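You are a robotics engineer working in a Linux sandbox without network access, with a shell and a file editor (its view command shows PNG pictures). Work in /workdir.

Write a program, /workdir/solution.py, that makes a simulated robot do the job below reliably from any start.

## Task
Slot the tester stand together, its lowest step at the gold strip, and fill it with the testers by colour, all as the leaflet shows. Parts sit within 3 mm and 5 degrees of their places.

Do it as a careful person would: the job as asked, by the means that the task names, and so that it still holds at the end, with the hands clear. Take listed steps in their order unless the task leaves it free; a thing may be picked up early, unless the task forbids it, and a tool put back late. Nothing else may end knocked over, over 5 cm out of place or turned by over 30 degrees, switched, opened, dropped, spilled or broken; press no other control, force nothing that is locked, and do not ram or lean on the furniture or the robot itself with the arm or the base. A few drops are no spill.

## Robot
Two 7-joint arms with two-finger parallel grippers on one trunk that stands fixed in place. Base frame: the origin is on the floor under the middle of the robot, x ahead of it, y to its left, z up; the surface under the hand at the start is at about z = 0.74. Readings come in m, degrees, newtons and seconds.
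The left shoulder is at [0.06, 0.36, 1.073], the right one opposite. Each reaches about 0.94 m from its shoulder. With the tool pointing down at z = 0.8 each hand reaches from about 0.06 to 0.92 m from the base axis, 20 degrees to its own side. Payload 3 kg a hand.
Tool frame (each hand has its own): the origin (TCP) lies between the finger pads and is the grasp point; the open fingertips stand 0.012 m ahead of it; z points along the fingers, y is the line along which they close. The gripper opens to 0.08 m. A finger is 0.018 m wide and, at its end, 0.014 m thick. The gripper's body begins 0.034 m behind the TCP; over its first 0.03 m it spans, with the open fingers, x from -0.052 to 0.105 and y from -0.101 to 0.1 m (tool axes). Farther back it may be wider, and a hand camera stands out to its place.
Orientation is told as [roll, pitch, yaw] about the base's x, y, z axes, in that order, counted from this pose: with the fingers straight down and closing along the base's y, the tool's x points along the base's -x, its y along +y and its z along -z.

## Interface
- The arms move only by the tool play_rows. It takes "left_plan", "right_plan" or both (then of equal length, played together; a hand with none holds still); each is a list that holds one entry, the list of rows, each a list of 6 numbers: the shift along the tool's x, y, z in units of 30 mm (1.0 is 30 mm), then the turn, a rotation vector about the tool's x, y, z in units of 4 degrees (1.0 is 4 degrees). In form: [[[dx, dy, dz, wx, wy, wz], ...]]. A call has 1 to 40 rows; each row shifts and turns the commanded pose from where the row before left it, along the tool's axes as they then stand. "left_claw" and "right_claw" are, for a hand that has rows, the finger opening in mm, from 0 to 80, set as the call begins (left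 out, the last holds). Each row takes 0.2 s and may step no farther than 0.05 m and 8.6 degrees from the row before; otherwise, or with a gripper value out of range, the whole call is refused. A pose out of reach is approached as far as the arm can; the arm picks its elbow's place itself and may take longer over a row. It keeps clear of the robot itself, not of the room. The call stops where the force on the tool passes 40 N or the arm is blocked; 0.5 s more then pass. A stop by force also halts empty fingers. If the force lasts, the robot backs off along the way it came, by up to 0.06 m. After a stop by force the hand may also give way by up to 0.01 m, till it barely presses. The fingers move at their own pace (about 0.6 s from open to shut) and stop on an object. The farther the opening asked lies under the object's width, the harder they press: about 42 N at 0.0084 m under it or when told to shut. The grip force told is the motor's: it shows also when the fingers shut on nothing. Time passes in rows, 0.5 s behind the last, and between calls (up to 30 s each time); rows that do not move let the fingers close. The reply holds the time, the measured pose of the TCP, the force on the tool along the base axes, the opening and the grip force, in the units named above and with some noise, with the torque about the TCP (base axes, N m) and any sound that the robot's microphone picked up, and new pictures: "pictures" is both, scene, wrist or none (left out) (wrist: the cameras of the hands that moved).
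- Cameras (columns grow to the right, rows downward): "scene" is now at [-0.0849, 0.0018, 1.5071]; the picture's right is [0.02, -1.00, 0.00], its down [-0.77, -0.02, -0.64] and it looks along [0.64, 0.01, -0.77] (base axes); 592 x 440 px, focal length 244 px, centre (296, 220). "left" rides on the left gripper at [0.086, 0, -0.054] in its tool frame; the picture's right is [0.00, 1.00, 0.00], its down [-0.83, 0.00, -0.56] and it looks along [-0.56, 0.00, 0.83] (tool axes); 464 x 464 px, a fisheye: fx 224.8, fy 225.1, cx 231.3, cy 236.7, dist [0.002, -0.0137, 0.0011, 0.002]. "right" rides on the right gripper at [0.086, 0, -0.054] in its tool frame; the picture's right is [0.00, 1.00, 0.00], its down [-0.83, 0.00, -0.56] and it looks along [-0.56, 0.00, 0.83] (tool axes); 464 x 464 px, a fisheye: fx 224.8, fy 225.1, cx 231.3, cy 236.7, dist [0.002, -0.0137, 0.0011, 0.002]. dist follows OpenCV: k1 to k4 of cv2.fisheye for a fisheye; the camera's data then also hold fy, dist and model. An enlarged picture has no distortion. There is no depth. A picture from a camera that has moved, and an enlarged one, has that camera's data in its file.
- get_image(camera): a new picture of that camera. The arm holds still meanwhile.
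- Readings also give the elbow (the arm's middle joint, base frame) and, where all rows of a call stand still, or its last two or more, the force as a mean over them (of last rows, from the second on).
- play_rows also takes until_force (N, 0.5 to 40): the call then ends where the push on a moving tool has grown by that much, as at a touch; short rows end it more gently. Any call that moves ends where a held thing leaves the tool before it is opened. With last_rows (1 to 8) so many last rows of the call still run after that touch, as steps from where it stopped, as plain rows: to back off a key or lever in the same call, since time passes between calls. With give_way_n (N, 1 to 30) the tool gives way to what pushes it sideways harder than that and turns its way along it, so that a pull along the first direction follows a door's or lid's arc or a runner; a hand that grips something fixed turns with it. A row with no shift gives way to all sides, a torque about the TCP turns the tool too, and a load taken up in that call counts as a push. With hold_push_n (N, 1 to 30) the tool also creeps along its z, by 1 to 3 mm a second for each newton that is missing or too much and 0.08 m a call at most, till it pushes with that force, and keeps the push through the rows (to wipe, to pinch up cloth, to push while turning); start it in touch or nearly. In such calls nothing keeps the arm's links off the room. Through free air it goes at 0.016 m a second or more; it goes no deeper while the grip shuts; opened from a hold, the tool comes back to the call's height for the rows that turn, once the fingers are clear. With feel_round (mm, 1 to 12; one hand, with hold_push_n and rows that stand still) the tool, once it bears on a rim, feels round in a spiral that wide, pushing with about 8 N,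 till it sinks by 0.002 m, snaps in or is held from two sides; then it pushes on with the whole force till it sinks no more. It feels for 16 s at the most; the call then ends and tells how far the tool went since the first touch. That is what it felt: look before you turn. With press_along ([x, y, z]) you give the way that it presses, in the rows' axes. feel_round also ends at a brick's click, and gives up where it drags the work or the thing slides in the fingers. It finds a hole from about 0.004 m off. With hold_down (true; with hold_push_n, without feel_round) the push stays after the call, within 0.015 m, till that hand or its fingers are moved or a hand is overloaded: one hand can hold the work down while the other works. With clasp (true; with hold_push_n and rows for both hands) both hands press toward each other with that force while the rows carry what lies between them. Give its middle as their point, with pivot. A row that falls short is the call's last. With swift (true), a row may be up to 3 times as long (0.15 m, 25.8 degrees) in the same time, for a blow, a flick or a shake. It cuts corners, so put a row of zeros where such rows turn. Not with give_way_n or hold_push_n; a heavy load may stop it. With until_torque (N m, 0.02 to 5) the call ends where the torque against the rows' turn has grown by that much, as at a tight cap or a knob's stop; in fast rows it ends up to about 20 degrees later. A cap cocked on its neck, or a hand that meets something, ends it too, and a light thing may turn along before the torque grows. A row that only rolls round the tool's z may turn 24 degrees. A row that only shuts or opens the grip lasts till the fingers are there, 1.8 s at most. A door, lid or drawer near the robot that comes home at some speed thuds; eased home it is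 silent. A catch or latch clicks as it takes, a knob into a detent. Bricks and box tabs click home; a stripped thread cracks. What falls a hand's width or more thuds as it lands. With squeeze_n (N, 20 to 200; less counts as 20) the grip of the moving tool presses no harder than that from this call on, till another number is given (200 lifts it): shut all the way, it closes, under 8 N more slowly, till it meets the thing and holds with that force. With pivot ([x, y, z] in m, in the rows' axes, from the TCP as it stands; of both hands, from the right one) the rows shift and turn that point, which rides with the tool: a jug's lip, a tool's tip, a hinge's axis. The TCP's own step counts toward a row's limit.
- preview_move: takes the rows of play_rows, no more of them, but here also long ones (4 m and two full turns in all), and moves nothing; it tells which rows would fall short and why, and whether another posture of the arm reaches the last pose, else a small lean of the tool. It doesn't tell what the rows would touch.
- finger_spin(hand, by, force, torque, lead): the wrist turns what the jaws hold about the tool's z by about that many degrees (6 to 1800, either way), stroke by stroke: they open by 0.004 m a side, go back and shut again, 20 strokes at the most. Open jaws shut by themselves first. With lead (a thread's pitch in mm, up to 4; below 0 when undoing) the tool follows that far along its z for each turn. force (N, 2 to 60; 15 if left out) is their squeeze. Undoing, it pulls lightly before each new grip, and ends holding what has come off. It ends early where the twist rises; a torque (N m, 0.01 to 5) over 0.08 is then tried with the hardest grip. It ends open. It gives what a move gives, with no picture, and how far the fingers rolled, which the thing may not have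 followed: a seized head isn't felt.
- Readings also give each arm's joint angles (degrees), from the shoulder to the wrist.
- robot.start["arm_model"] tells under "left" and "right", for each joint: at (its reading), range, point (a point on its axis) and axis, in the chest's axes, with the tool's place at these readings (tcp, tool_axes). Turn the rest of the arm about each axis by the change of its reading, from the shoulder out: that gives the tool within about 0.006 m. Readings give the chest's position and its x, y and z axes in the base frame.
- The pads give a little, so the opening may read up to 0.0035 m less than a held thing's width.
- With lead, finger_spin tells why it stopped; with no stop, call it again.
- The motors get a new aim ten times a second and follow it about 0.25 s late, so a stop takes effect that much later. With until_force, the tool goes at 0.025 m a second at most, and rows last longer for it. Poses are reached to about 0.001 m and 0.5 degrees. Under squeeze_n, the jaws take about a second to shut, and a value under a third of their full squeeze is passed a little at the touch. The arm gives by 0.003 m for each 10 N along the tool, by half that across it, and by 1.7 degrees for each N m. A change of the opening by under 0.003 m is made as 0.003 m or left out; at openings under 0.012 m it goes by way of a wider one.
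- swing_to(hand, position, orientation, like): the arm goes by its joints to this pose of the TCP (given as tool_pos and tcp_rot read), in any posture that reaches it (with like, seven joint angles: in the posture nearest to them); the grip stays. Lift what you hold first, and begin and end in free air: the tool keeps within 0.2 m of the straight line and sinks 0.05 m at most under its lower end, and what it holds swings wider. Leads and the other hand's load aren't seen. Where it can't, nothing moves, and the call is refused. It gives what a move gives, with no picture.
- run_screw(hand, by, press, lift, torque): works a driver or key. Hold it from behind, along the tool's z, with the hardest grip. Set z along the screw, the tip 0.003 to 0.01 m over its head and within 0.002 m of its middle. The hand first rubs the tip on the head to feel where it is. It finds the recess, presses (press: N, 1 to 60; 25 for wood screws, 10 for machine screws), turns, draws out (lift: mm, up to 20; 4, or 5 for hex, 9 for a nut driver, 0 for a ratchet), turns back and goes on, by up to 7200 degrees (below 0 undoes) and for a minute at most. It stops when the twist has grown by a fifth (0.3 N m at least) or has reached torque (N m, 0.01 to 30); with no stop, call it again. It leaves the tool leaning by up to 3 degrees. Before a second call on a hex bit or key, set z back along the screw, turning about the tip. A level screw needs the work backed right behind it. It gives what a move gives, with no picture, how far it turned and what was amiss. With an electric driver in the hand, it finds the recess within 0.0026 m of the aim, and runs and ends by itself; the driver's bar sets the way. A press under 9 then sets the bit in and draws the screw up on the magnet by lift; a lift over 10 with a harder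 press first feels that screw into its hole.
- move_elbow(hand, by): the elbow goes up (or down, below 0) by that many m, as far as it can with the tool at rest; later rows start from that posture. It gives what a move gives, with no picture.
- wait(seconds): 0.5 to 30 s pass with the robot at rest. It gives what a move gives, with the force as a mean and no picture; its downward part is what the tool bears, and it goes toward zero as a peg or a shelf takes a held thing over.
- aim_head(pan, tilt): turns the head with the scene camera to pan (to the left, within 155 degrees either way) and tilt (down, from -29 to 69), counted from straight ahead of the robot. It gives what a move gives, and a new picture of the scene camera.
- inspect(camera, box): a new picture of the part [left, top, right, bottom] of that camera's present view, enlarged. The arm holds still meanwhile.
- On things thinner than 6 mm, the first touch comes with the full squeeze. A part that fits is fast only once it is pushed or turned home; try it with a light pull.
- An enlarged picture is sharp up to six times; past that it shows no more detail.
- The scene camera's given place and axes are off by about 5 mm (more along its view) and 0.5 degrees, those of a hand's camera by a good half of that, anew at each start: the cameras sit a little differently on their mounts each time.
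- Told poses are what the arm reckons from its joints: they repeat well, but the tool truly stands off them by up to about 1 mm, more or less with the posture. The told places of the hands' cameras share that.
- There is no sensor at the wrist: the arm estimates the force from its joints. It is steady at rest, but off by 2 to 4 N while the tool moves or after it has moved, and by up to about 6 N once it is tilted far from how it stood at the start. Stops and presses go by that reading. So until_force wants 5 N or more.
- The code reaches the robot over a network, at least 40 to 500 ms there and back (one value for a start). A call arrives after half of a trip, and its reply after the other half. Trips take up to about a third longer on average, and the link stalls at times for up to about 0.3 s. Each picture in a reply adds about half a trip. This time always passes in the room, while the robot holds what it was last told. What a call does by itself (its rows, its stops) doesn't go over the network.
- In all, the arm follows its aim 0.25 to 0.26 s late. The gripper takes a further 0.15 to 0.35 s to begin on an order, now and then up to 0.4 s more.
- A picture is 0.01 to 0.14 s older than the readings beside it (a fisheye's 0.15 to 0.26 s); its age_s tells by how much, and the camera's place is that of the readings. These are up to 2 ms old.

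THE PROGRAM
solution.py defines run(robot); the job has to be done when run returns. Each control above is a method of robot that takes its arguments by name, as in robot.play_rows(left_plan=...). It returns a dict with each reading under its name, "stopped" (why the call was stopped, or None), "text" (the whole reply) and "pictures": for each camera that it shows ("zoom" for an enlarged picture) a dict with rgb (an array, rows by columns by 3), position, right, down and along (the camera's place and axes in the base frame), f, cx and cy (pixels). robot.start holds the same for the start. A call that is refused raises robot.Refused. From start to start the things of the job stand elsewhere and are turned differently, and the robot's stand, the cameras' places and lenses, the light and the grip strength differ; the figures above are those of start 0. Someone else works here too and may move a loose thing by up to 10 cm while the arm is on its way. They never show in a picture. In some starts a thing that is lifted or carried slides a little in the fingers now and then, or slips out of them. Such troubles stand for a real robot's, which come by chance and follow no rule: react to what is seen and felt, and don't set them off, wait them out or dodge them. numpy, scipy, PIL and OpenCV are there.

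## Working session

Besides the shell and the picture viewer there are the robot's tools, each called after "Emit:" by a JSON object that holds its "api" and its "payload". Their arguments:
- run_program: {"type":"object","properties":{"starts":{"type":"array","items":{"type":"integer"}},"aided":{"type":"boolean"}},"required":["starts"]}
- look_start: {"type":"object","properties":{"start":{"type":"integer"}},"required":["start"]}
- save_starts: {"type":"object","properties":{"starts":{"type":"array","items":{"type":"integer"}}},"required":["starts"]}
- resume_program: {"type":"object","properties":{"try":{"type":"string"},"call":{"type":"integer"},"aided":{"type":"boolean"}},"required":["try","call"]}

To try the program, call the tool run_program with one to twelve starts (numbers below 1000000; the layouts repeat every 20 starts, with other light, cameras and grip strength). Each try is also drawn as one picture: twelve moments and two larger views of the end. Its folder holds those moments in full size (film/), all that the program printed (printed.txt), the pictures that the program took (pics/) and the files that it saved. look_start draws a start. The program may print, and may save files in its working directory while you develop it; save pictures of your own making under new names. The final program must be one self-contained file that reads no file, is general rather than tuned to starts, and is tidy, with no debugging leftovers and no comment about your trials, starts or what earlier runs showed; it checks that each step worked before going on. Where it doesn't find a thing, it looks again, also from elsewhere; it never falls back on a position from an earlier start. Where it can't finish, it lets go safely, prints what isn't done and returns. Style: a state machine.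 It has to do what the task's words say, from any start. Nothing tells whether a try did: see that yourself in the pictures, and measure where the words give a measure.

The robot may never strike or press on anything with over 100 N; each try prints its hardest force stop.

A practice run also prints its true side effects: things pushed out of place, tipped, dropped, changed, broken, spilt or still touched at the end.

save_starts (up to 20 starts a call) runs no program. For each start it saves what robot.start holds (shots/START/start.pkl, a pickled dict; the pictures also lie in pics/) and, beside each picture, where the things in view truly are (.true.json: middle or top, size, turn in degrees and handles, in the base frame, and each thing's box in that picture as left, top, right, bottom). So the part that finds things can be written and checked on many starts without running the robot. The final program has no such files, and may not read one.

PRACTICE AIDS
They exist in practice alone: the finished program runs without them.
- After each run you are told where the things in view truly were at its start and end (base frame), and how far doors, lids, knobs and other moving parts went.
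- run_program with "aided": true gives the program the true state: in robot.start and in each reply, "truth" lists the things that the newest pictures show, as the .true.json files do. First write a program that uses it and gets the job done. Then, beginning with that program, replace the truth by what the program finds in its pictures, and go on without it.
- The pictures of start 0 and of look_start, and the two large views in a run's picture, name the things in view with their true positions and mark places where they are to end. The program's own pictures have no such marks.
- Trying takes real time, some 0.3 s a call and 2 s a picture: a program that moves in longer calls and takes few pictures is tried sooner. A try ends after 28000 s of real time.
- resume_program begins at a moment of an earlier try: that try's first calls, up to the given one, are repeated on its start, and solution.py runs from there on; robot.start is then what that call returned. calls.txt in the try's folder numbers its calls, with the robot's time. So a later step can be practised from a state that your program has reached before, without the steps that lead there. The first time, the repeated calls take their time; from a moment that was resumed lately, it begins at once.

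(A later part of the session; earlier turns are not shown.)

```bash
cd /workdir; cat src/50_world.py
```

```text
# ---------------------------------------------------------------------------------------------------
# The things of the job, and where they are
# ---------------------------------------------------------------------------------------------------

# The leaflet's steps from the top one down, each from left to right as seen from the gold strip.
LEAFLET_ROWS = (
    ("spray", SPRAY, BOTTLE_POCKETS, ("pink", "purple", "teal", "black")),
    ("dropper", DROPPER, BOTTLE_POCKETS, ("brown", "red", "orange", "blue")),
    ("pot", POT, POT_POCKETS, ("white", "yellow", "green")),
)
TESTER_MATERIALS = {"black": "black sign", "brown": "brown walnut"}
POCKET_FLOOR = 4
SEATED_WITHIN = 5.5  # the most that any point of a seated thing may seem to stand too high
UPRIGHT_WITHIN = 7   # and the most that it may seem to lean
MOST_FAILURES = 12   # for one thing


@dataclass
class Grip:
    tool: np.ndarray  # the tool's pose in the thing's frame
    width: float      # the gap between the fingers when they hold it
    opening: float    # the gap while they go round it
    cost: float = 0.0
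    lying: bool = False  # whether it is for a thing on its side

    @property
    def release(self):
        return self.width + (6 if self.lying else 8)

    def squared(self, local):
        """A thing's pose in the fingers, set midway between the pads and square to them."""
        return nudge(change_of(local @ self.tool) * (1, 0, 1, 0, 1, 0)) @ inverse(self.tool)


@dataclass(eq=False)
class Thing:
    name: str
    shape: Shape
    looks: Looks = None
    grips: list = ()
    turns: tuple = (0,)       # turns about its upright axis that leave it the same
    seat: np.ndarray = None   # its place on the plinth
    depth: float = 0.0        # how far it slides down into that place
    bite: float = 0.0         # the last stretch of that, over which it can no longer catch
    supports: tuple = ()      # the things that take it there
    entry: tuple = ()         # poses, counted from the seat, by which it goes in
    parent: object = None     # the plinth, the rack or the arm that bears it; None on the table
    local: np.ndarray = None  # its pose on the parent; None while it is not found
    fallen: Looks = None      # how a tester shows on its side
    grip: Grip = None         # how the fingers hold it
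    grasped: np.ndarray = None  # its pose in the fingers when they shut, or after it last slid in them
    lost_at: np.ndarray = None  # its last pose before it went missing
    failures: int = 0         # steps with it that went wrong
    bad_plans: tuple = ()     # the plans of those steps
    catches: int = 0          # times that it caught on its way in

    @property
    def pose(self):
        return self.local if self.parent is None else self.parent.pose @ self.local

    @property
    def is_round(self):
        return isinstance(self.shape, Turned)

    @property
    def is_lying(self):
        """Whether it is on its side; a cheek that leans on something has to be taken in the same way."""
        return tilt_of(self.pose) > (10 if self.shape is CHEEK else 45)

    @property
    def upright_grips(self):
        return [grip for grip in self.grips if not grip.lying]

    def picks(self, grip):
        """The tool's poses for a grip, one for each of the thing's turns."""
        return [self.pose @ turn(z=yaw) @ grip.tool for yaw in self.turns]

    def set(self, pose, parent=None):
        self.parent, self.local = parent, pose if parent is None else inverse(parent.pose) @ pose

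    def hold(self, arm, grip, pose):
        self.parent, self.grip = arm, grip
        self.local = self.grasped = grip.squared(inverse(arm.pose) @ pose)

    def forget(self):
        self.lost_at = self.pose
        self.parent = self.local = None

    def height_over(self, pose, goal):
        """How far the thing at pose stands over the goal, at its worst point."""
        points = np.zeros((1, 3)) if self.is_round else self.shape.skin
        return float((apply(pose, points) - apply(goal, points))[:, 2].max())

    def is_seated_at(self, pose):
        """Whether a thing that was put in its seat stands right at the measured pose."""
        return self.height_over(pose, self.pose) < SEATED_WITHIN and tilt_of(pose) < UPRIGHT_WITHIN


def corner_first(along, height, tilt):
    """A cheek tipped over the front corner of its tenon."""
    return shift(along - 80, 0, height - 14) @ turn(y=-tilt) @ shift(80, 0, 14)


def cheek_grips():
    """By its faces from above; on its side, aslant by the edges of its post."""
    grips = [Grip(tool_pose((along, 0, height), yaw, lean), 9, 26, cost) for along, height, yaw, lean, cost in (
        (31, 64, 0, 20, 0), (24, 70, 0, 11, 0.5), (24, 76, 0, 20, 1.2), (24, 76, 0, 30, 1.4), (24, 76, 180, -24, 1.6))]
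    for height, side, way, lean in product((107, 126), (1, -1), (1, -1), (25, 45)):
        tool = shift(87, 0, height) @ turn(x=-side * 90) @ tool_pose((0, 0, 11.6), way * side * 90, way * lean)
        grips.append(Grip(tool, 30, 44, lean / 200, lying=True))
    return grips


def brace_grips():
    """By its faces from above; on its side, by its edges."""
    grips = [Grip(tool_pose((-50, 0, 30), 0, lean), 6, 24, abs(lean) / 50) for lean in (0, 12, -10)]
    by_edges = [shift(-70, side * 10.2, 20) @ turn(x=-side * 90) @ DOWN for side in (1, -1)]
    return grips + [Grip(tool, 40, 54, lying=True) for tool in by_edges]


def make_parts(plinth):
    """The stand's parts, in the order in which they go on."""
    # The corner dips into the slot and slides up to its end; then the rest of the tenon is sure to fit.
    entry = (corner_first(4, 20, 4), corner_first(4, 8, 4), corner_first(-1.2, 8, 4), corner_first(-1.2, 7, 0))
    cheeks = tuple(Thing(f"{side} cheek", CHEEK, grips=cheek_grips(), seat=shift(x, 5) @ turn(z=90),
                         depth=14, bite=10, supports=(plinth,), entry=entry)
                   for side, x in (("left", -CHEEK_X), ("right", CHEEK_X)))
    brace = Thing("cross brace", BRACE, grips=brace_grips(), turns=(0, 180), seat=shift(0, 10, 12),
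                  depth=40, bite=16, supports=cheeks)
    sign = Thing("header sign", SIGN, grips=[Grip(tool_pose((-55, 0, 89), 0, 20), 6, 24)], turns=(0, 180),
                 seat=shift(0, 92, 99), depth=36, bite=10, supports=cheeks)
    shelves = []
    for name, (middle, height) in zip(("pot shelf", "middle shelf", "top shelf"), STEPS):
        shape, webs = (POT_SHELF, (-32, 32)) if name == "pot shelf" else (BOTTLE_SHELF, (0, -50, 50))
        grips = [Grip(tool_pose((x, 0, 17.2), 90), 26.5, 35, abs(x) / 100) for x in webs]
        shelves.append(Thing(name, shape, shelf_looks(shape), grips, turns=(0, 180), seat=shift(0, middle + 5, height),
                             depth=12, bite=8, supports=cheeks))
    return [*cheeks, brace, *shelves, sign]


def tester_grips(shape):
    """By the cap from above; on its side, aslant by the cap, or straight down by its body, foot or cap."""
    (height, width), slants = ((31, 39.5), (36, 48)) if shape is POT else ((71, 18.5), (45, 55))
    grips = [Grip(tool_pose((x, 0, height), 0, lean), width, width + 13, cost)
             for x, lean, cost in ((0, 20, 0), (0, 28, 0.2), (0, 10, 0.25), (0, 0, 0.5), (-5, 45, 1.6), (0, -35, 1.6))]
    cap, body = (-3, 0, height + 3 * (shape is POT)), 2 * shape.radius - 0.5
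    grips += [Grip(tool_pose(cap, 0, lean), width, width + 13, lying=True) for lean in slants]
    places = [(19, body, 0)] if shape is POT else [(36, body, 0), (11, body, 0.6), (66, width, 0.6)]
    grips += [Grip(turn(z=roll) @ tool_pose((-5, 0, place), 0, 90) @ turn(z=way), size, size + 11, cost, lying=True)
              for (place, size, cost), way, roll in product(places, (0, 180), (0, 7.5))]
    if shape is POT:
        grips += [Grip(tool_pose((0, 0, 20.5), 0, 90) @ turn(z=roll), 40.5, 54, 0.3, lying=True) for roll in (90, -90)]
    return grips


def make_testers(shelves):
    """The testers, in the order in which they go in."""
    testers = []
    for (kind, shape, pockets, colours), shelf in zip(LEAFLET_ROWS, shelves[::-1]):
        for x, colour in zip(pockets, colours):
            materials = TESTER_MATERIALS.get(colour, colour)
            testers.append(Thing(f"{colour} {kind}", shape, tester_looks(shape, materials), tester_grips(shape),
                                 turns=tuple(range(0, 360, 15)), seat=shelf.seat @ shift(x, 0, POCKET_FLOOR),
                                 depth=12 - POCKET_FLOOR, supports=(shelf,), fallen=lying_looks(shape, materials)))
    return testers


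class World:
    """What is known of the table, kept up to date from the pictures."""

    def __init__(self):
        self.plinth = Thing("plinth", PLINTH, PLINTH_LOOKS)
        self.rack = Thing("rack", RACK, RACK_LOOKS)
        self.leaflet = Thing("leaflet", LEAFLET, LEAFLET_LOOKS)
        self.parts = make_parts(self.plinth)
        self.cheeks, self.brace, self.shelves, self.sign = self.parts[:2], self.parts[2], self.parts[3:6], self.parts[6]
        self.racked = [*self.cheeks, self.brace, self.sign]
        self.testers = make_testers(self.shelves)
        self.things = [self.plinth, self.rack, self.leaflet] + self.parts + self.testers
        self.table = None  # the outline of the table's top

    def children(self, parent):
        return [thing for thing in self.things if thing.parent is parent and thing.local is not None]

    def missing(self):
        return [thing for thing in self.things if thing.local is None]

    def unseated(self):
        return [thing for thing in self.parts + self.testers if thing.parent is not self.plinth]

    def waiting(self):
        """What is still to be seated, in order; a tester that was given up doesn't hold up the others."""
        return [thing for thing in self.unseated() if not (thing.is_round and thing.failures >= MOST_FAILURES)]

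    def sought(self):
        """The thing that has to be found before the work goes on, or None: the next one, or one that was dropped."""
        waiting = self.waiting()
        return next((thing for thing in waiting if thing.local is None and (thing is waiting[0] or thing.grip)), None)

    def held(self):
        return [thing for thing in self.things if isinstance(thing.parent, Arm)]

    def note_losses(self):
        for thing in self.held():
            if thing.parent.is_empty:
                thing.forget()

    def frame_of(self, root):
        """The root with the flat parts that it bears."""
        return [root] + [child for child in self.children(root) if not child.is_round]

    def loose_testers(self):
        return [thing for thing in self.children(None) if thing.is_round]

    def solids(self, without=()):
        return [solid for thing in self.things if thing.local is not None and thing not in without
                for solid in moved(thing.shape.solids, thing.pose)]

    def on_table(self, points, margin):
        return all(cv2.pointPolygonTest(self.table, (float(x), float(y)), True) > margin for x, y, *_ in points)

    def area_round(self, pose, reach):
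        return overlap(self.table, rectangle(-reach, reach, -reach, reach) + pose[:2, 3])

    def fit_group(self, members, root, views, prior, jumps=2):
        """Measure the pose of root by the edges of members, which are root itself or things that it bears."""
        shape = Shape()
        for member in members:
            shape.add(member.shape, inverse(root.pose) @ member.pose)
        level = inverse(root.pose) @ shift(*root.pose[:3, 3]) @ turn(z=yaw_of(root.pose))
        return fit_pose(shape, views, root.pose, prior, self.solids(members), level, jumps)

    def measure(self, thing, views, within=5.0):
        """Measure a thing that stands on the table, with all that it bears."""
        if thing.is_round:
            return fit_pose(thing.shape, views, thing.pose, (within, within, 0, 0, 0, 0), self.solids([thing]))
        prior = (within, within, 0, 0, 0, 1 + within / 5)
        return self.fit_group(self.frame_of(thing), thing, views, prior, jumps=2 + (within > 10))

    def align(self, view):
        """Set a far camera right against the stand, for one picture."""
        fit = self.fit_group(self.frame_of(self.plinth), self.plinth, [view], (3, 3, 3, 0.1, 0.1, 0.2))
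        if fit.quality > 0.5:
            view.pose = self.plinth.pose @ inverse(fit.pose) @ view.pose
        return view

    def measure_seat(self, thing, seat, view):
        """Where a thing's seat is, judged by the parts that take it."""
        members = thing.supports if thing.is_round else self.frame_of(self.plinth)
        fit = self.fit_group(members, self.plinth, [view], (1.2, 1.2, 1.2, 0, 0, 0.3), jumps=1)
        return (fit.pose if fit.quality > 0.4 else self.plinth.pose) @ seat

    def measure_hold(self, thing, views):
        """Measure how a thing sits in the fingers; tells whether the pictures show it there."""
        arm, blockers, best = thing.parent, self.solids([thing]), None
        if arm.is_empty:
            return False
        start, pivot = arm.pose @ thing.grasped, inverse(thing.grasped)
        for drop, slide, twist in ((0, 1.2, 0.5), (6, 5, 2), (18, 5, 2), (6, 10, 14)):
            prior = (slide, 1, slide, 0.5, twist, 0.5)
            fit = fit_pose(thing.shape, views, raised(start, -drop), prior, blockers, pivot)
            if best is None or fit.beats(best):
                best = fit
            if best.quality > 0.85:
                break
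        thing.set(best.pose, arm)
        square = thing.grip.squared(thing.local)
        if best.quality > 0.5 and (distance(best.pose, start) > 3 or angle_between(best.pose, start) > 1.5):
            thing.grasped = square
        if len(views) > 1:  # how it lies across the fingers is for the hand's own camera to tell
            across = (0, 0.8, 0, 0.2, 0, 0.2)
            fit = fit_pose(thing.shape, views[:1], arm.pose @ square, across, blockers, inverse(square), jumps=1)
            thing.set(fit.pose, arm)
        return best.quality > 0.3

    def measure_seated(self, thing, views, seat):
        """Measure a thing that should be in its seat, but may be perched on it or lean out of it."""
        blockers, half = self.solids([thing]), thing.depth / 2
        fit = fit_pose(thing.shape, views, seat, (1.5, 1.5, 3, 1, 1, 1), blockers)
        others = []
        if fit.quality < 0.85:
            others += [fit_pose(thing.shape, views, raised(seat, half), (3, 3, half, 2, 3, 1), blockers, jumps=3)]
        if fit.quality < 0.6 and thing.is_round:
            leaning = [raised(seat, half) @ turn(*lean) for lean in circle(20, 8)]
            others += [fit_pose(thing.shape, views, start, (2, 2, 2, 5, 5, 0), blockers, jumps=3) for start in leaning]
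        other = max(others, key=lambda other: other.quality, default=fit)
        return other if other.beats(fit) else fit

    def note_perched(self, things, view):
        """Count seated things as loose again where they show lifted out of their seats; tells whether any does."""
        for thing in things:
            fit = self.measure_seated(thing, [view], thing.pose)
            if fit.quality > 0.55 and not thing.is_seated_at(fit.pose):
                thing.set(fit.pose)
        return any(thing.parent is not self.plinth for thing in things)

    def find(self, thing, views, near=None, upright=False):
        """Look for a thing on the table, or on its part near a pose; tells whether it was found."""
        if thing in self.racked:
            return thing.local is not None
        area = self.table if near is None else self.area_round(near, 150)
        blockers = self.solids([thing] + self.children(thing))
        found = thing.looks.find(views, blockers, area)
        if thing.fallen and not upright and (not found or found[0][0] < 0.6):
            found += [(0.85 * merit, pose) for merit, pose in thing.fallen.find(views, blockers, area)]
        if thing in self.shelves:
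            found = [(merit, pose) for merit, pose in found if shelf_kind(views, pose) is thing.shape]
        merit, pose = max(found, key=lambda item: item[0], default=(0, None))
        if merit < 0.3:
            return False
        thing.set(pose)
        if thing is self.rack:
            for part, (_, slot) in zip(self.racked, RACK_SLOTS):
                if part.local is None:
                    part.parent, part.local = thing, slot
        return True

    def landings(self, thing):
        """Where to look for a part that went missing or a tester that fell, before the whole table is searched."""
        if thing.lost_at is None or thing.is_round and thing.grip is None:
            return []
        return [thing.lost_at] + [self.rack.pose, self.plinth.pose] * (thing in self.racked)

    def find_dropped(self, thing, views, near):
        """Look for a thing near a pose, and at its seat; tells whether it was found."""
        seat = self.plinth.pose @ thing.seat
        if thing.is_round and (self.find(thing, views, near) or distance(near, seat) > 150):
            return thing.local is not None
        fit = self.measure_seated(thing, views, seat)
        if not thing.is_round:
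            fit = self.measure_fallen(thing, views, near, fit)
        if fit and fit.quality > 0.45:
            on_rack = clearance(apply(fit.pose, thing.shape.skin), moved(RACK.solids, self.rack.pose)) < 3
            thing.set(fit.pose, self.rack if on_rack else None)
        return thing.local is not None

    def measure_fallen(self, part, views, near, seated):
        """The best fit of a part that lies in any way near a pose, or the one at its seat; None if it doesn't show."""
        blockers = self.solids([part])
        clear, dull = ("sign black", "white grey wood") if part is self.sign else ("wood yellow", "rack")
        tints = ((clear, self.solids([part, self.plinth, self.rack])), (dull, blockers))
        table = box(*np.c_[self.table.min(0), self.table.max(0)].ravel(), TABLE_Z, TABLE_Z)
        clues = Clues(part.shape, views, near, tints, blockers, table)
        fits = [fit_pose(part.shape, views, start, (8, 6, 6, 6, 4, 4), blockers, clues.middle, jumps=3)
                for start in clues.likely_poses(6)]
        return max((fit for fit in [seated, *fits] if clues.score(fit.pose) > 0.03), default=None,
                   key=lambda fit: fit.quality ** 2 * np.sqrt(fit.count) * clues.score(fit.pose))

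    def track(self, thing, view, least_shown=0.0):
        """Follow a thing that stands on the table in a new picture; tells whether the picture shows it."""
        fit = self.measure(thing, [view])
        if fit.count < 25 or fit.shown < least_shown:
            return False
        standing_tester = thing.is_round and thing.pose[2, 3] < TABLE_Z + 10
        may_lie = standing_tester and thing.lost_at is not None and fit.quality < 0.8  # end-on, a pot seems to stand
        if may_lie or thing.is_round and thing.is_lying:
            return self.find(thing, [view], near=thing.pose)
        if distance(fit.pose, thing.pose) > 3 and not thing.is_round:  # one edge may have been taken for another
            unmoved = self.measure(thing, [view], within=1)
            fit = fit if fit.beats(unmoved) else unmoved
        if fit.quality < 0.6 and not thing.is_round:
            wide = self.measure(thing, [view], within=16)
            fit = wide if wide.beats(fit) else fit
        mistaken = standing_tester and thing.looks.score([view], fit.pose, self.solids([thing])) < 0.25  # by its colour
        if fit.quality > 0.5 and not mistaken:
            thing.set(fit.pose)
            return True
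        if thing in (self.plinth, self.rack):
            return self.find_loaded(thing, [view], fit)
        if thing in self.racked:
            return fit.quality > 0.4
        return self.find(thing, [view], near=thing.pose, upright=fit.quality > 0.5)

    def find_loaded(self, thing, views, here):
        """Look for the plinth or the rack, with what it bears, all round its last place; here is its fit there."""
        former, fits = thing.pose, []
        by_colour = thing.looks.find(views, self.solids([thing] + self.children(thing)), self.table)
        around = [shift(*offset) @ former for offset in np.r_[circle(40, 6), circle(80, 12)]]
        for start in around + [pose for _, pose in by_colour]:
            thing.set(start)
            fits.append(self.measure(thing, views, within=20))
        fit = max(fits, key=lambda fit: fit.quality ** 3 * fit.count)
        fit = fit if fit.quality > 0.55 and fit.beats(here) else here
        thing.set(fit.pose if fit.quality > 0.4 else former)
        return fit.quality > 0.4

    def track_around(self, point, view, target):
        """Follow the target and what stands near the point; tells whether the picture shows the target."""
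        shown = self.track(target, view)
        for thing in self.children(None):
            if thing not in (target, self.leaflet) and np.linalg.norm(thing.pose[:2, 3] - point[:2]) < 200:
                self.track(thing, view, least_shown=0.7 if thing.is_round else 0.3)
        return shown
```

```bash
cd /workdir; cat src/70_job.py
```

```text
# ---------------------------------------------------------------------------------------------------
# The job
# ---------------------------------------------------------------------------------------------------

MOST_STEPS = 120    # for the whole job
DRAG_PUSH = 16      # N on the plinth while it is drawn over the table
SEARCH_SPOTS = ((400, -480), (400, 480), (640, -520), (640, 520), (400, -170), (400, 170), (720, -170), (720, 170))
SEARCH_HEIGHT = 270
HOME_WITHIN = 4.0   # how far over its seat a thing may be let go
# For a thing that has caught: its shift in each next try, along it and across it.
RETRY_SHIFTS = ((0, 0), (0, 0), (0, 1), (0, -1), (1.2, 0), (-1.2, 0), (0, 2), (0, -2), (2.2, 0), (-2.2, 0))


class Job:
    """A state machine: each state is a method that returns the next one."""

    def __init__(self, robot):
        self.link = Link(robot)
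        self.left, self.right = self.arms = [Arm(self.link, side) for side in ("left", "right")]
        self.world = World()
        self.planner = Planner(self.world, self.arms)
        self.head_eye = View(robot.start["pictures"]["scene"]).eye
        self.scene_correction = np.eye(4)
        self.plan = None
        self.workplace = None  # where the plinth is to be drawn
        self.surveyed = False
        self.doubted = []      # the testers that were looked at again after the stand was filled
        self.steps = 0

    def run(self):
        state = self.survey
        while state:
            try:
                state = state()
            except (Stopped, self.link.robot.Refused):
                state = self.recover

    # -- States -------------------------------------------------------------------------------------

    def survey(self):
        """Find the things from the head, and set all three cameras right against the plinth."""
        world = self.world
        whole, *scene = self.scene_views()
        world.table = table_outline(whole)
        for thing in (world.plinth, world.rack, world.leaflet):
            world.find(thing, scene)
        if world.plinth.local is None and not self.look_for([world.plinth]):
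            return self.finish
        for arm in self.arms:
            self.calibrate(arm)
        self.scene_correction, _ = fit_camera([scene], world.plinth.pose, (5, 5, 12, 0.5, 0.5, 0.5), 0.3,
                                              world.solids([world.plinth]))
        for thing in world.things[1:]:
            world.find(thing, scene, upright=True)
        self.look_for(world.missing(), from_head=False)
        self.workplace = self.planner.workplace()
        self.surveyed = True
        return self.choose

    def choose(self):
        """Plan the next step."""
        world, planner = self.world, self.planner
        world.note_losses()
        self.plan, waiting = None, world.waiting()
        self.steps += 1
        if self.steps > MOST_STEPS or any(thing.failures >= MOST_FAILURES for thing in waiting):
            return self.finish
        if not waiting:
            return self.review
        thing, sign, free = waiting[0], world.sign, self.free_arms()
        for held in world.held():
            if held is thing or held is not sign:
                return self.choose_for_held(held, held is thing and self.workplace is None)
        if world.sought():
            return self.search
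        if self.workplace is not None:
            way = planner.plinth_way(self.workplace, planner.plan_drag(self.workplace, free)[1])
            return self.take if self.clear(way, 12, world.loose_testers(), free) else self.draw_plinth
        if thing in (world.brace, sign) and sign.parent not in self.arms:  # in the rack, it bars the way to the brace
            self.plan = planner.plan(sign, free, [])
            return self.take if self.plan else self.failed(thing)
        self.plan = planner.plan_seating(thing, free)
        return self.take if self.plan else self.choose_for_barred(thing, free)

    def choose_for_barred(self, thing, free):
        """Plan what has to happen first, where none of the free arms can bring a thing to its seat."""
        world, planner = self.world, self.planner
        others = [tester for tester in world.loose_testers() if tester is not thing]
        self.plan = planner.plan_seating(thing, self.arms, others)
        if self.plan and self.plan.arm not in free:
            return self.hand_over
        if self.plan:
            return self.take if self.clear(planner.hand_space(self.plan), 30, others, free) else self.failed(thing)
        thing.failures += 1
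        room = max(planner.seating_room(thing, arm, [world.plinth.pose])[0] for arm in free)
        if not thing.is_round or room < LEAST_ROOM:
            self.workplace = planner.workplace()
            return self.choose
        if self.set_aside(thing, free):
            return self.take
        reach = planner.plan(thing, free, [], ignoring=others)
        return self.take if reach and self.clear(planner.hand_space(reach), 30, others, free) else self.choose

    def choose_for_held(self, thing, seating):
        """Plan where a thing that is in the fingers goes."""
        planner = self.planner
        fit_to_seat = seating and (thing.is_round or not thing.grip.lying)
        self.plan = planner.plan_held(thing, planner.seat_goals(thing), True) if fit_to_seat else None
        if self.plan:
            return self.put
        thing.failures += seating
        if thing is self.world.sign or thing is self.world.brace and thing.grip.lying:
            in_other_hand = self.world.children(self.other(thing.parent))
            if not in_other_hand:
                return self.hand_over
            thing = in_other_hand[0]
        self.plan = planner.plan_held(thing, planner.spare_goals(thing), False)
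        return self.lay_down if self.plan else self.finish

    def clear(self, space, gap, testers, arms):
        """Plan to set aside the nearest of the testers within gap of the points in space; tells whether one can be."""
        gaps = {tester: clearance(space, moved(tester.shape.solids, tester.pose)) for tester in testers}
        return any(gaps[tester] < gap and self.set_aside(tester, arms, space) for tester in sorted(gaps, key=gaps.get))

    def set_aside(self, thing, arms, keep_clear=()):
        """Plan to put a tester out of the way, or where an arm can take it; tells whether it can be done."""
        self.plan = self.planner.plan(thing, arms, self.planner.spare_goals(thing, keep_clear))
        return self.plan is not None

    def failed(self, thing):
        thing.failures += 1
        if self.plan and self.plan.thing is thing:
            thing.bad_plans += (self.plan,)
        return self.choose

    def search(self):
        """Look for a thing that is not where it was."""
        thing = self.world.sought()
        for arm in self.arms:
            arm.glide(raised(arm.aim, max(0, TABLE_Z + SEARCH_HEIGHT - arm.aim[2, 3])))
        if not (self.look_for_dropped(thing) or self.look_for([thing])):
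            thing.failures += MOST_FAILURES // 3
        return self.choose

    def relocate(self):
        """The plinth or the rack doesn't show where it was: look for both from the head."""
        world, views = self.world, self.scene_views()[1:]
        for base in (world.plinth, world.rack):
            world.find_loaded(base, views, world.measure(base, views))
        return self.failed(self.plan.thing)

    def draw_plinth(self):
        """Draw the plinth over the table by one of its slots, to where all its seats are in reach."""
        world, plinth = self.world, self.world.plinth
        arm, hook = self.planner.plan_drag(self.workplace, self.free_arms())
        plinth.failures += 1
        if not arm or plinth.failures > MOST_FAILURES:
            self.workplace = None
            return self.choose
        hover = raised(plinth.pose @ hook, 110)
        self.park(self.other(arm))
        self.travel(arm, hover)
        view = arm.look(hover, opening=80)
        shown = world.track_around(self.workplace[:3, 3], view, plinth)
        if shown and distance(raised(plinth.pose @ hook, 110), hover) < 10:
            arm.glide(raised(plinth.pose @ hook, 12), step=25, rest=1)
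            arm.glide(raised(plinth.pose @ hook, -3), until_force=8)
            arm.drag((self.workplace - plinth.pose)[:2, 3], DRAG_PUSH)
            plinth.set(shift(*(arm.pose - plinth.pose @ hook)[:2, 3]) @ plinth.pose)
            world.track(plinth, arm.look(raised(arm.aim, 100)))
        self.workplace = self.planner.workplace()
        return self.choose

    def take(self):
        """Look at the thing from close above, grip it and lift it."""
        world, plan = self.world, self.plan
        arm, thing = plan.arm, plan.thing
        self.park(self.other(arm))
        hover = self.hover_over(plan)
        self.travel(arm, hover)
        view = arm.look(hover, opening=plan.grip.opening)
        if not world.track_around(hover[:3, 3], view, thing.parent or thing):
            if thing.parent is world.rack:
                return self.relocate
            thing.forget()
            return self.failed(thing)
        stand = thing.pose
        if distance(self.hover_over(plan), hover) > 15 or not self.planner.is_clear(plan) or not self.grasp(plan):
            return self.failed(thing)
        arm.glide(raised(arm.aim, 25), step=10)
        if arm.gap < plan.grip.width - 4:  # it has slid down, and hangs by its tip
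            self.let_go(plan, stand)
            return self.failed(thing)
        return self.choose if plan.goal is None else self.put if plan.seating else self.lay_down

    def hand_over(self):
        """Pass the held board to the other hand."""
        board = self.world.held()[0]
        giver, taker, opening = board.parent, self.other(board.parent), board.grip.opening + 10
        yaw = 30 if board.grip.lying else 90
        meeting = shift(470, 0, 960) @ turn(z=yaw if giver is self.right else -yaw) @ inverse(board.local)
        self.park(taker)
        self.travel(giver, meeting)
        if not self.world.measure_hold(board, self.with_side_view(giver.look(meeting), giver, board)):
            return self.failed(board)
        plan = Plan(board, taker, board.grips[0], 180)
        hover = self.hover_over(plan)
        self.travel(taker, hover @ shift(z=-60))
        view = taker.look(hover, opening=plan.grip.opening)
        hand = moved(fingers(giver.gap) + PALM, giver.pose)
        board.set(fit_pose(board.shape, [view], board.pose, (2, 2, 1.5, 0.3, 0.5, 0.5), hand).pose, giver)
        leaver = taker
        if self.grasp(plan):
            giver.set_fingers(opening)
            leaver = giver
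        leaver.glide(leaver.aim @ shift(z=-100))
        self.park(leaver)
        return self.choose if leaver is giver else self.failed(board)

    def put(self):
        """Carry the thing over its seat, line it up by the camera, slide it down and let go."""
        world, plan = self.world, self.plan
        arm, thing = plan.arm, plan.thing
        self.park(self.other(arm))
        goal = expected = world.plinth.pose @ plan.goal
        self.travel(arm, raised(goal, thing.depth + 40) @ inverse(thing.local))
        for stage in range(2):
            low = raised(goal, thing.depth + 14) @ inverse(thing.local)
            if stage:
                arm.glide(raised(low, arm.aim[2, 3] - low[2, 3]), raised(low, 20), step=30)
                arm.glide(low, until_force=9)
            view = arm.look()
            if not world.track(world.plinth, view):
                return self.relocate
            if thing is world.brace and world.note_perched(world.cheeks, view):
                return self.failed(thing)
            if not world.measure_hold(thing, self.with_side_view(view, arm, thing)):
                return self.failed(thing)
            goal = world.measure_seat(thing, plan.goal, view)
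            if distance(goal, expected) > 12:
                return self.failed(thing)
        height = self.slide_in(plan, goal)
        if height > HOME_WITHIN:
            thing.catches += 1
            if height < thing.depth:  # set straight again, it comes out without lifting what it is caught in
                arm.glide(raised(goal, height) @ inverse(thing.local), until_force=9)
            arm.glide(raised(arm.aim, thing.depth + 20), step=10)
            return self.failed(thing)
        arm.set_fingers(plan.grip.release)
        thing.parent, thing.local = world.plinth, plan.goal
        return self.check

    def check(self):
        """Back away and see whether the thing stands in its seat."""
        world, plan = self.world, self.plan
        arm, thing = plan.arm, plan.thing
        for _ in range(2):
            view = arm.look(raised(arm.aim, 55), step=20)
            world.track(world.plinth, view)
            fit = world.measure_seated(thing, self.with_side_view(view, arm, thing), thing.pose)
            if fit.quality > 0.45 and thing.is_seated_at(fit.pose):
                return self.choose
        if fit.quality > 0.45:
            thing.set(fit.pose)
        else:
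            thing.forget()
        return self.failed(thing)

    def review(self):
        """Look the filled stand over with all cameras, and go closer to a tester that doesn't show in its seat."""
        world = self.world
        seated = [thing for thing in world.testers if thing.parent is world.plinth]
        for arm in self.arms:
            self.park(arm)
        views = [self.stand_view(arm, seated) for arm in (None, *self.arms)]
        for thing in seated:
            fit = world.measure_seated(thing, views, thing.pose)
            if thing not in self.doubted and not (fit.quality > 0.5 and thing.is_seated_at(fit.pose)):
                self.doubted.append(thing)
                self.plan = plan = self.planner.plan_seating(thing, self.arms, seated)
                if plan:
                    self.travel(plan.arm, raised(world.plinth.pose @ plan.goal @ plan.grip.tool, 45))
                    return self.check
        return self.finish

    def lay_down(self):
        """Set the held thing down on the table."""
        plan = self.plan
        arm, thing = plan.arm, plan.thing
        self.park(self.other(arm))
        self.travel(arm, raised(plan.goal, thing.depth + 40) @ inverse(thing.local))
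        self.world.measure_hold(thing, [arm.look()])
        if arm.is_empty:
            return self.failed(thing)
        arm.glide(*[raised(plan.goal, thing.depth + height) @ inverse(thing.local) for height in (40, 6)], step=30)
        self.let_go(plan, plan.goal)
        return self.choose

    def recover(self):
        """After a stop or a refusal: see what the hands still hold, and start the step anew."""
        self.steps += 5
        self.link.call("wait", seconds=1)  # till the fingers have come to rest
        for arm in self.arms:
            arm.aim = arm.pose
        if self.steps > MOST_STEPS + 20:
            return self.report
        if not self.surveyed:
            return self.survey if self.steps < MOST_STEPS else self.finish
        return self.failed(self.plan.thing) if self.plan else self.choose

    def finish(self):
        """Set down what the hands still hold, and take them away."""
        self.world.note_losses()
        for thing in self.world.held():
            self.plan = self.planner.plan_held(thing, self.planner.spare_goals(thing), False)
            if self.plan:
                return self.lay_down
        for arm in self.arms:
            self.park(arm)
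        return self.report

    def report(self):
        undone = [thing.name for thing in self.world.unseated()]
        print("Not done: " + ", ".join(undone) if undone else "The stand is built and filled.")

    # -- Moves --------------------------------------------------------------------------------------

    def other(self, arm):
        return self.right if arm is self.left else self.left

    def free_arms(self):
        return [arm for arm in self.arms if not self.world.children(arm)]

    def arm_near(self, spot):
        return min(self.free_arms(), key=lambda arm: np.linalg.norm(arm.chain.shoulder[:2] - spot))

    def travel(self, arm, goal):
        """Rise, and swing over to a pose at or above the goal."""
        if distance(arm.aim, goal) > 3 or angle_between(arm.aim, goal) > 2:
            for _ in range(3):  # the arm picks its own posture as it rises, and the swings depend on that
                start, swings = self.planner.route(arm, goal)
                if distance(start, arm.aim) < 2:
                    break
                arm.glide(start)
            for poses, joints in swings:
                arm.swing(poses, joints)

    def park(self, arm):
        """Take a hand to its own side, from where its camera overlooks the table."""
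        side = 1 if arm is self.left else -1
        yaw = 42 if self.world.children(arm) else 72  # a held board hides what lies straight ahead
        pose = tool_pose((360, side * 600, 1130), -side * yaw, 28)
        if distance(arm.aim, pose) > 10:
            self.travel(arm, pose)

    def hover_over(self, plan):
        """The pose over the grip at which the fingertips are well above the thing and any tester."""
        thing = plan.thing
        post = 40 * (thing.shape is CHEEK and not thing.is_lying)  # the fingers go down beside it
        top = max(apply(thing.pose, thing.shape.skin)[:, 2].max() - post, TABLE_Z + 90)
        return raised(plan.pick, top + 30 - plan.pick[2, 3])

    def grasp(self, plan):
        """Go down from the hover and shut the fingers; tells whether they hold the thing."""
        arm, grip, hover = plan.arm, plan.grip, self.hover_over(plan)
        up = np.array([0, 0, 1]) if plan.thing.is_lying else plan.thing.pose[:3, 2]
        arm.glide(hover, shift(*up * min(36, distance(hover, plan.pick))) @ plan.pick, step=25)
        arm.glide(plan.pick, until_force=10)
        if distance(arm.pose, plan.pick) < 4:
            if arm.set_fingers(0) and abs(arm.gap + 0.8 - grip.width) < 2.5:
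                plan.thing.hold(arm, grip, plan.thing.pose @ turn(z=plan.turn))
                return True
            arm.set_fingers(grip.opening)
        arm.glide(hover)
        return False

    def let_go(self, plan, goal):
        """Lower the held thing till it stands on the table, open the fingers and back away."""
        arm, thing = plan.arm, plan.thing
        arm.glide(raised(goal, -4) @ inverse(thing.local), until_force=9)
        # The sign tips over if it has room to lean.
        arm.set_fingers(plan.grip.width + 3 if thing is self.world.sign else plan.grip.release)
        thing.set(goal)
        arm.glide(raised(arm.aim, 55), step=20)

    def slide_in(self, plan, goal):
        """Lower the held thing to its goal; tells how far short of that it stays."""
        arm, thing = plan.arm, plan.thing
        aside = shift(*RETRY_SHIFTS[thing.catches % len(RETRY_SHIFTS)])
        way = [*(thing.entry or [shift(z=thing.depth + 6)]), shift(z=-2.5)]
        way = [goal @ aside @ pose @ inverse(thing.local) for pose in way]
        arm.glide(way[0], rest=1)
        arm.glide(*way[1:], until_force=14 if thing in self.world.shelves else 9)
        height = self.height_left(arm, thing, goal)
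        if HOME_WITHIN < height < thing.depth + 3 and thing.is_round:
            arm.feel_for_pocket()
        elif HOME_WITHIN < height < thing.bite:
            arm.glide(raised(goal, -4) @ inverse(thing.local), until_force=22)
        else:
            return height
        return self.height_left(arm, thing, goal)

    def height_left(self, arm, thing, goal):
        """How far a held thing stands over its goal; a flat part is measured anew, since it may turn in the fingers."""
        if arm.is_empty:
            return np.inf
        if not thing.is_round and not self.world.measure_hold(thing, self.with_side_view(arm.look(), arm, thing)):
            return np.inf
        return thing.height_over(thing.pose, goal)

    # -- Looks --------------------------------------------------------------------------------------

    def head_view(self):
        return View(self.link.call("aim_head", pan=0, tilt=50)["pictures"]["scene"], self.scene_correction)

    def scene_views(self):
        """The head's whole view, and the table's left and right half enlarged, with the arms out of the way."""
        for arm in self.arms:
            self.park(arm)
        whole = self.head_view()
        halves = [np.array([(200, y, TABLE_Z) for y in ys] + [(950, y, 900) for y in ys])
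                  for ys in ((-20, 580), (-580, 20))]
        return [whole] + [self.link.close_up("scene", whole, half) for half in halves]

    def stand_view(self, arm, things, hand=()):
        """The stand and the things, enlarged from afar by an arm's camera or (None) by the head's."""
        whole = arm.look() if arm else self.head_view()
        points = np.concatenate([apply(thing.pose, 1.1 * thing.shape.skin) for thing in (*things, self.world.plinth)])
        return self.world.align(self.link.close_up(arm.side if arm else "scene", whole, points, [*hand, *whole.hand]))

    def with_side_view(self, view, arm, thing):
        """An upright board is edge-on to the hand that works it: add a view from the head or the other hand."""
        if thing not in self.world.racked:
            return [view]
        other, pose = self.other(arm), thing.pose
        eyes = {None: self.head_eye, other: other.pose[:3, 3]}
        looker = max(eyes, key=lambda looker: abs(unit(eyes[looker] - pose[:3, 3]) @ pose[:3, 1]))
        return [view, self.stand_view(looker, [thing], arm.solids)]

    def look_at(self, arm, point, yaw, height):
        self.park(self.other(arm))
        self.travel(arm, self.planner.viewpoint(arm, point, yaw, height))
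        return arm.look()

    def look_for(self, things, from_head=True):
        """Look from the head and then from place after place, till the things are found; tells whether they are."""
        for spot in [None] * from_head + list(SEARCH_SPOTS):
            if all(thing.local is not None for thing in things):
                break
            views = [self.look_at(self.arm_near(spot), spot, 0, SEARCH_HEIGHT)] if spot else self.scene_views()[1:]
            for thing in self.world.missing():
                self.world.find(thing, views, upright=thing.lost_at is None and not thing.failures)
        return all(thing.local is not None for thing in things)

    def look_for_dropped(self, thing):
        """Look from two sides and from the head at where a thing may have landed; tells whether it is found."""
        for pose in self.world.landings(thing):
            arm = self.arm_near(pose[:2, 3])
            views = [self.look_at(arm, pose[:2, 3] + (0, side * 110), -side * 60, SEARCH_HEIGHT) for side in (1, -1)]
            self.park(arm)
            if self.world.find_dropped(thing, [*views, self.stand_view(None, [self.world.rack])], pose):
                return True
        return False

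    def calibrate(self, arm):
        """Set a hand's camera right by looking at the plinth from three sides."""
        plinth = self.world.plinth
        for height in (200, 230, 180):
            shots = [[self.look_at(arm, plinth.pose[:3, 3], yaw, height)] for yaw in (-40, 40, 120)]
            correction, fit = fit_camera(shots, plinth.pose, (4, 4, 4, 0.4, 0.4, 0.4), 8, self.world.solids([plinth]))
            if fit.quality > 0.85:
                arm.camera_correction = correction
                plinth.set(fit.pose)
                return
            self.world.find(plinth, shots[-1])


def run(robot):
    Job(robot).run()
```

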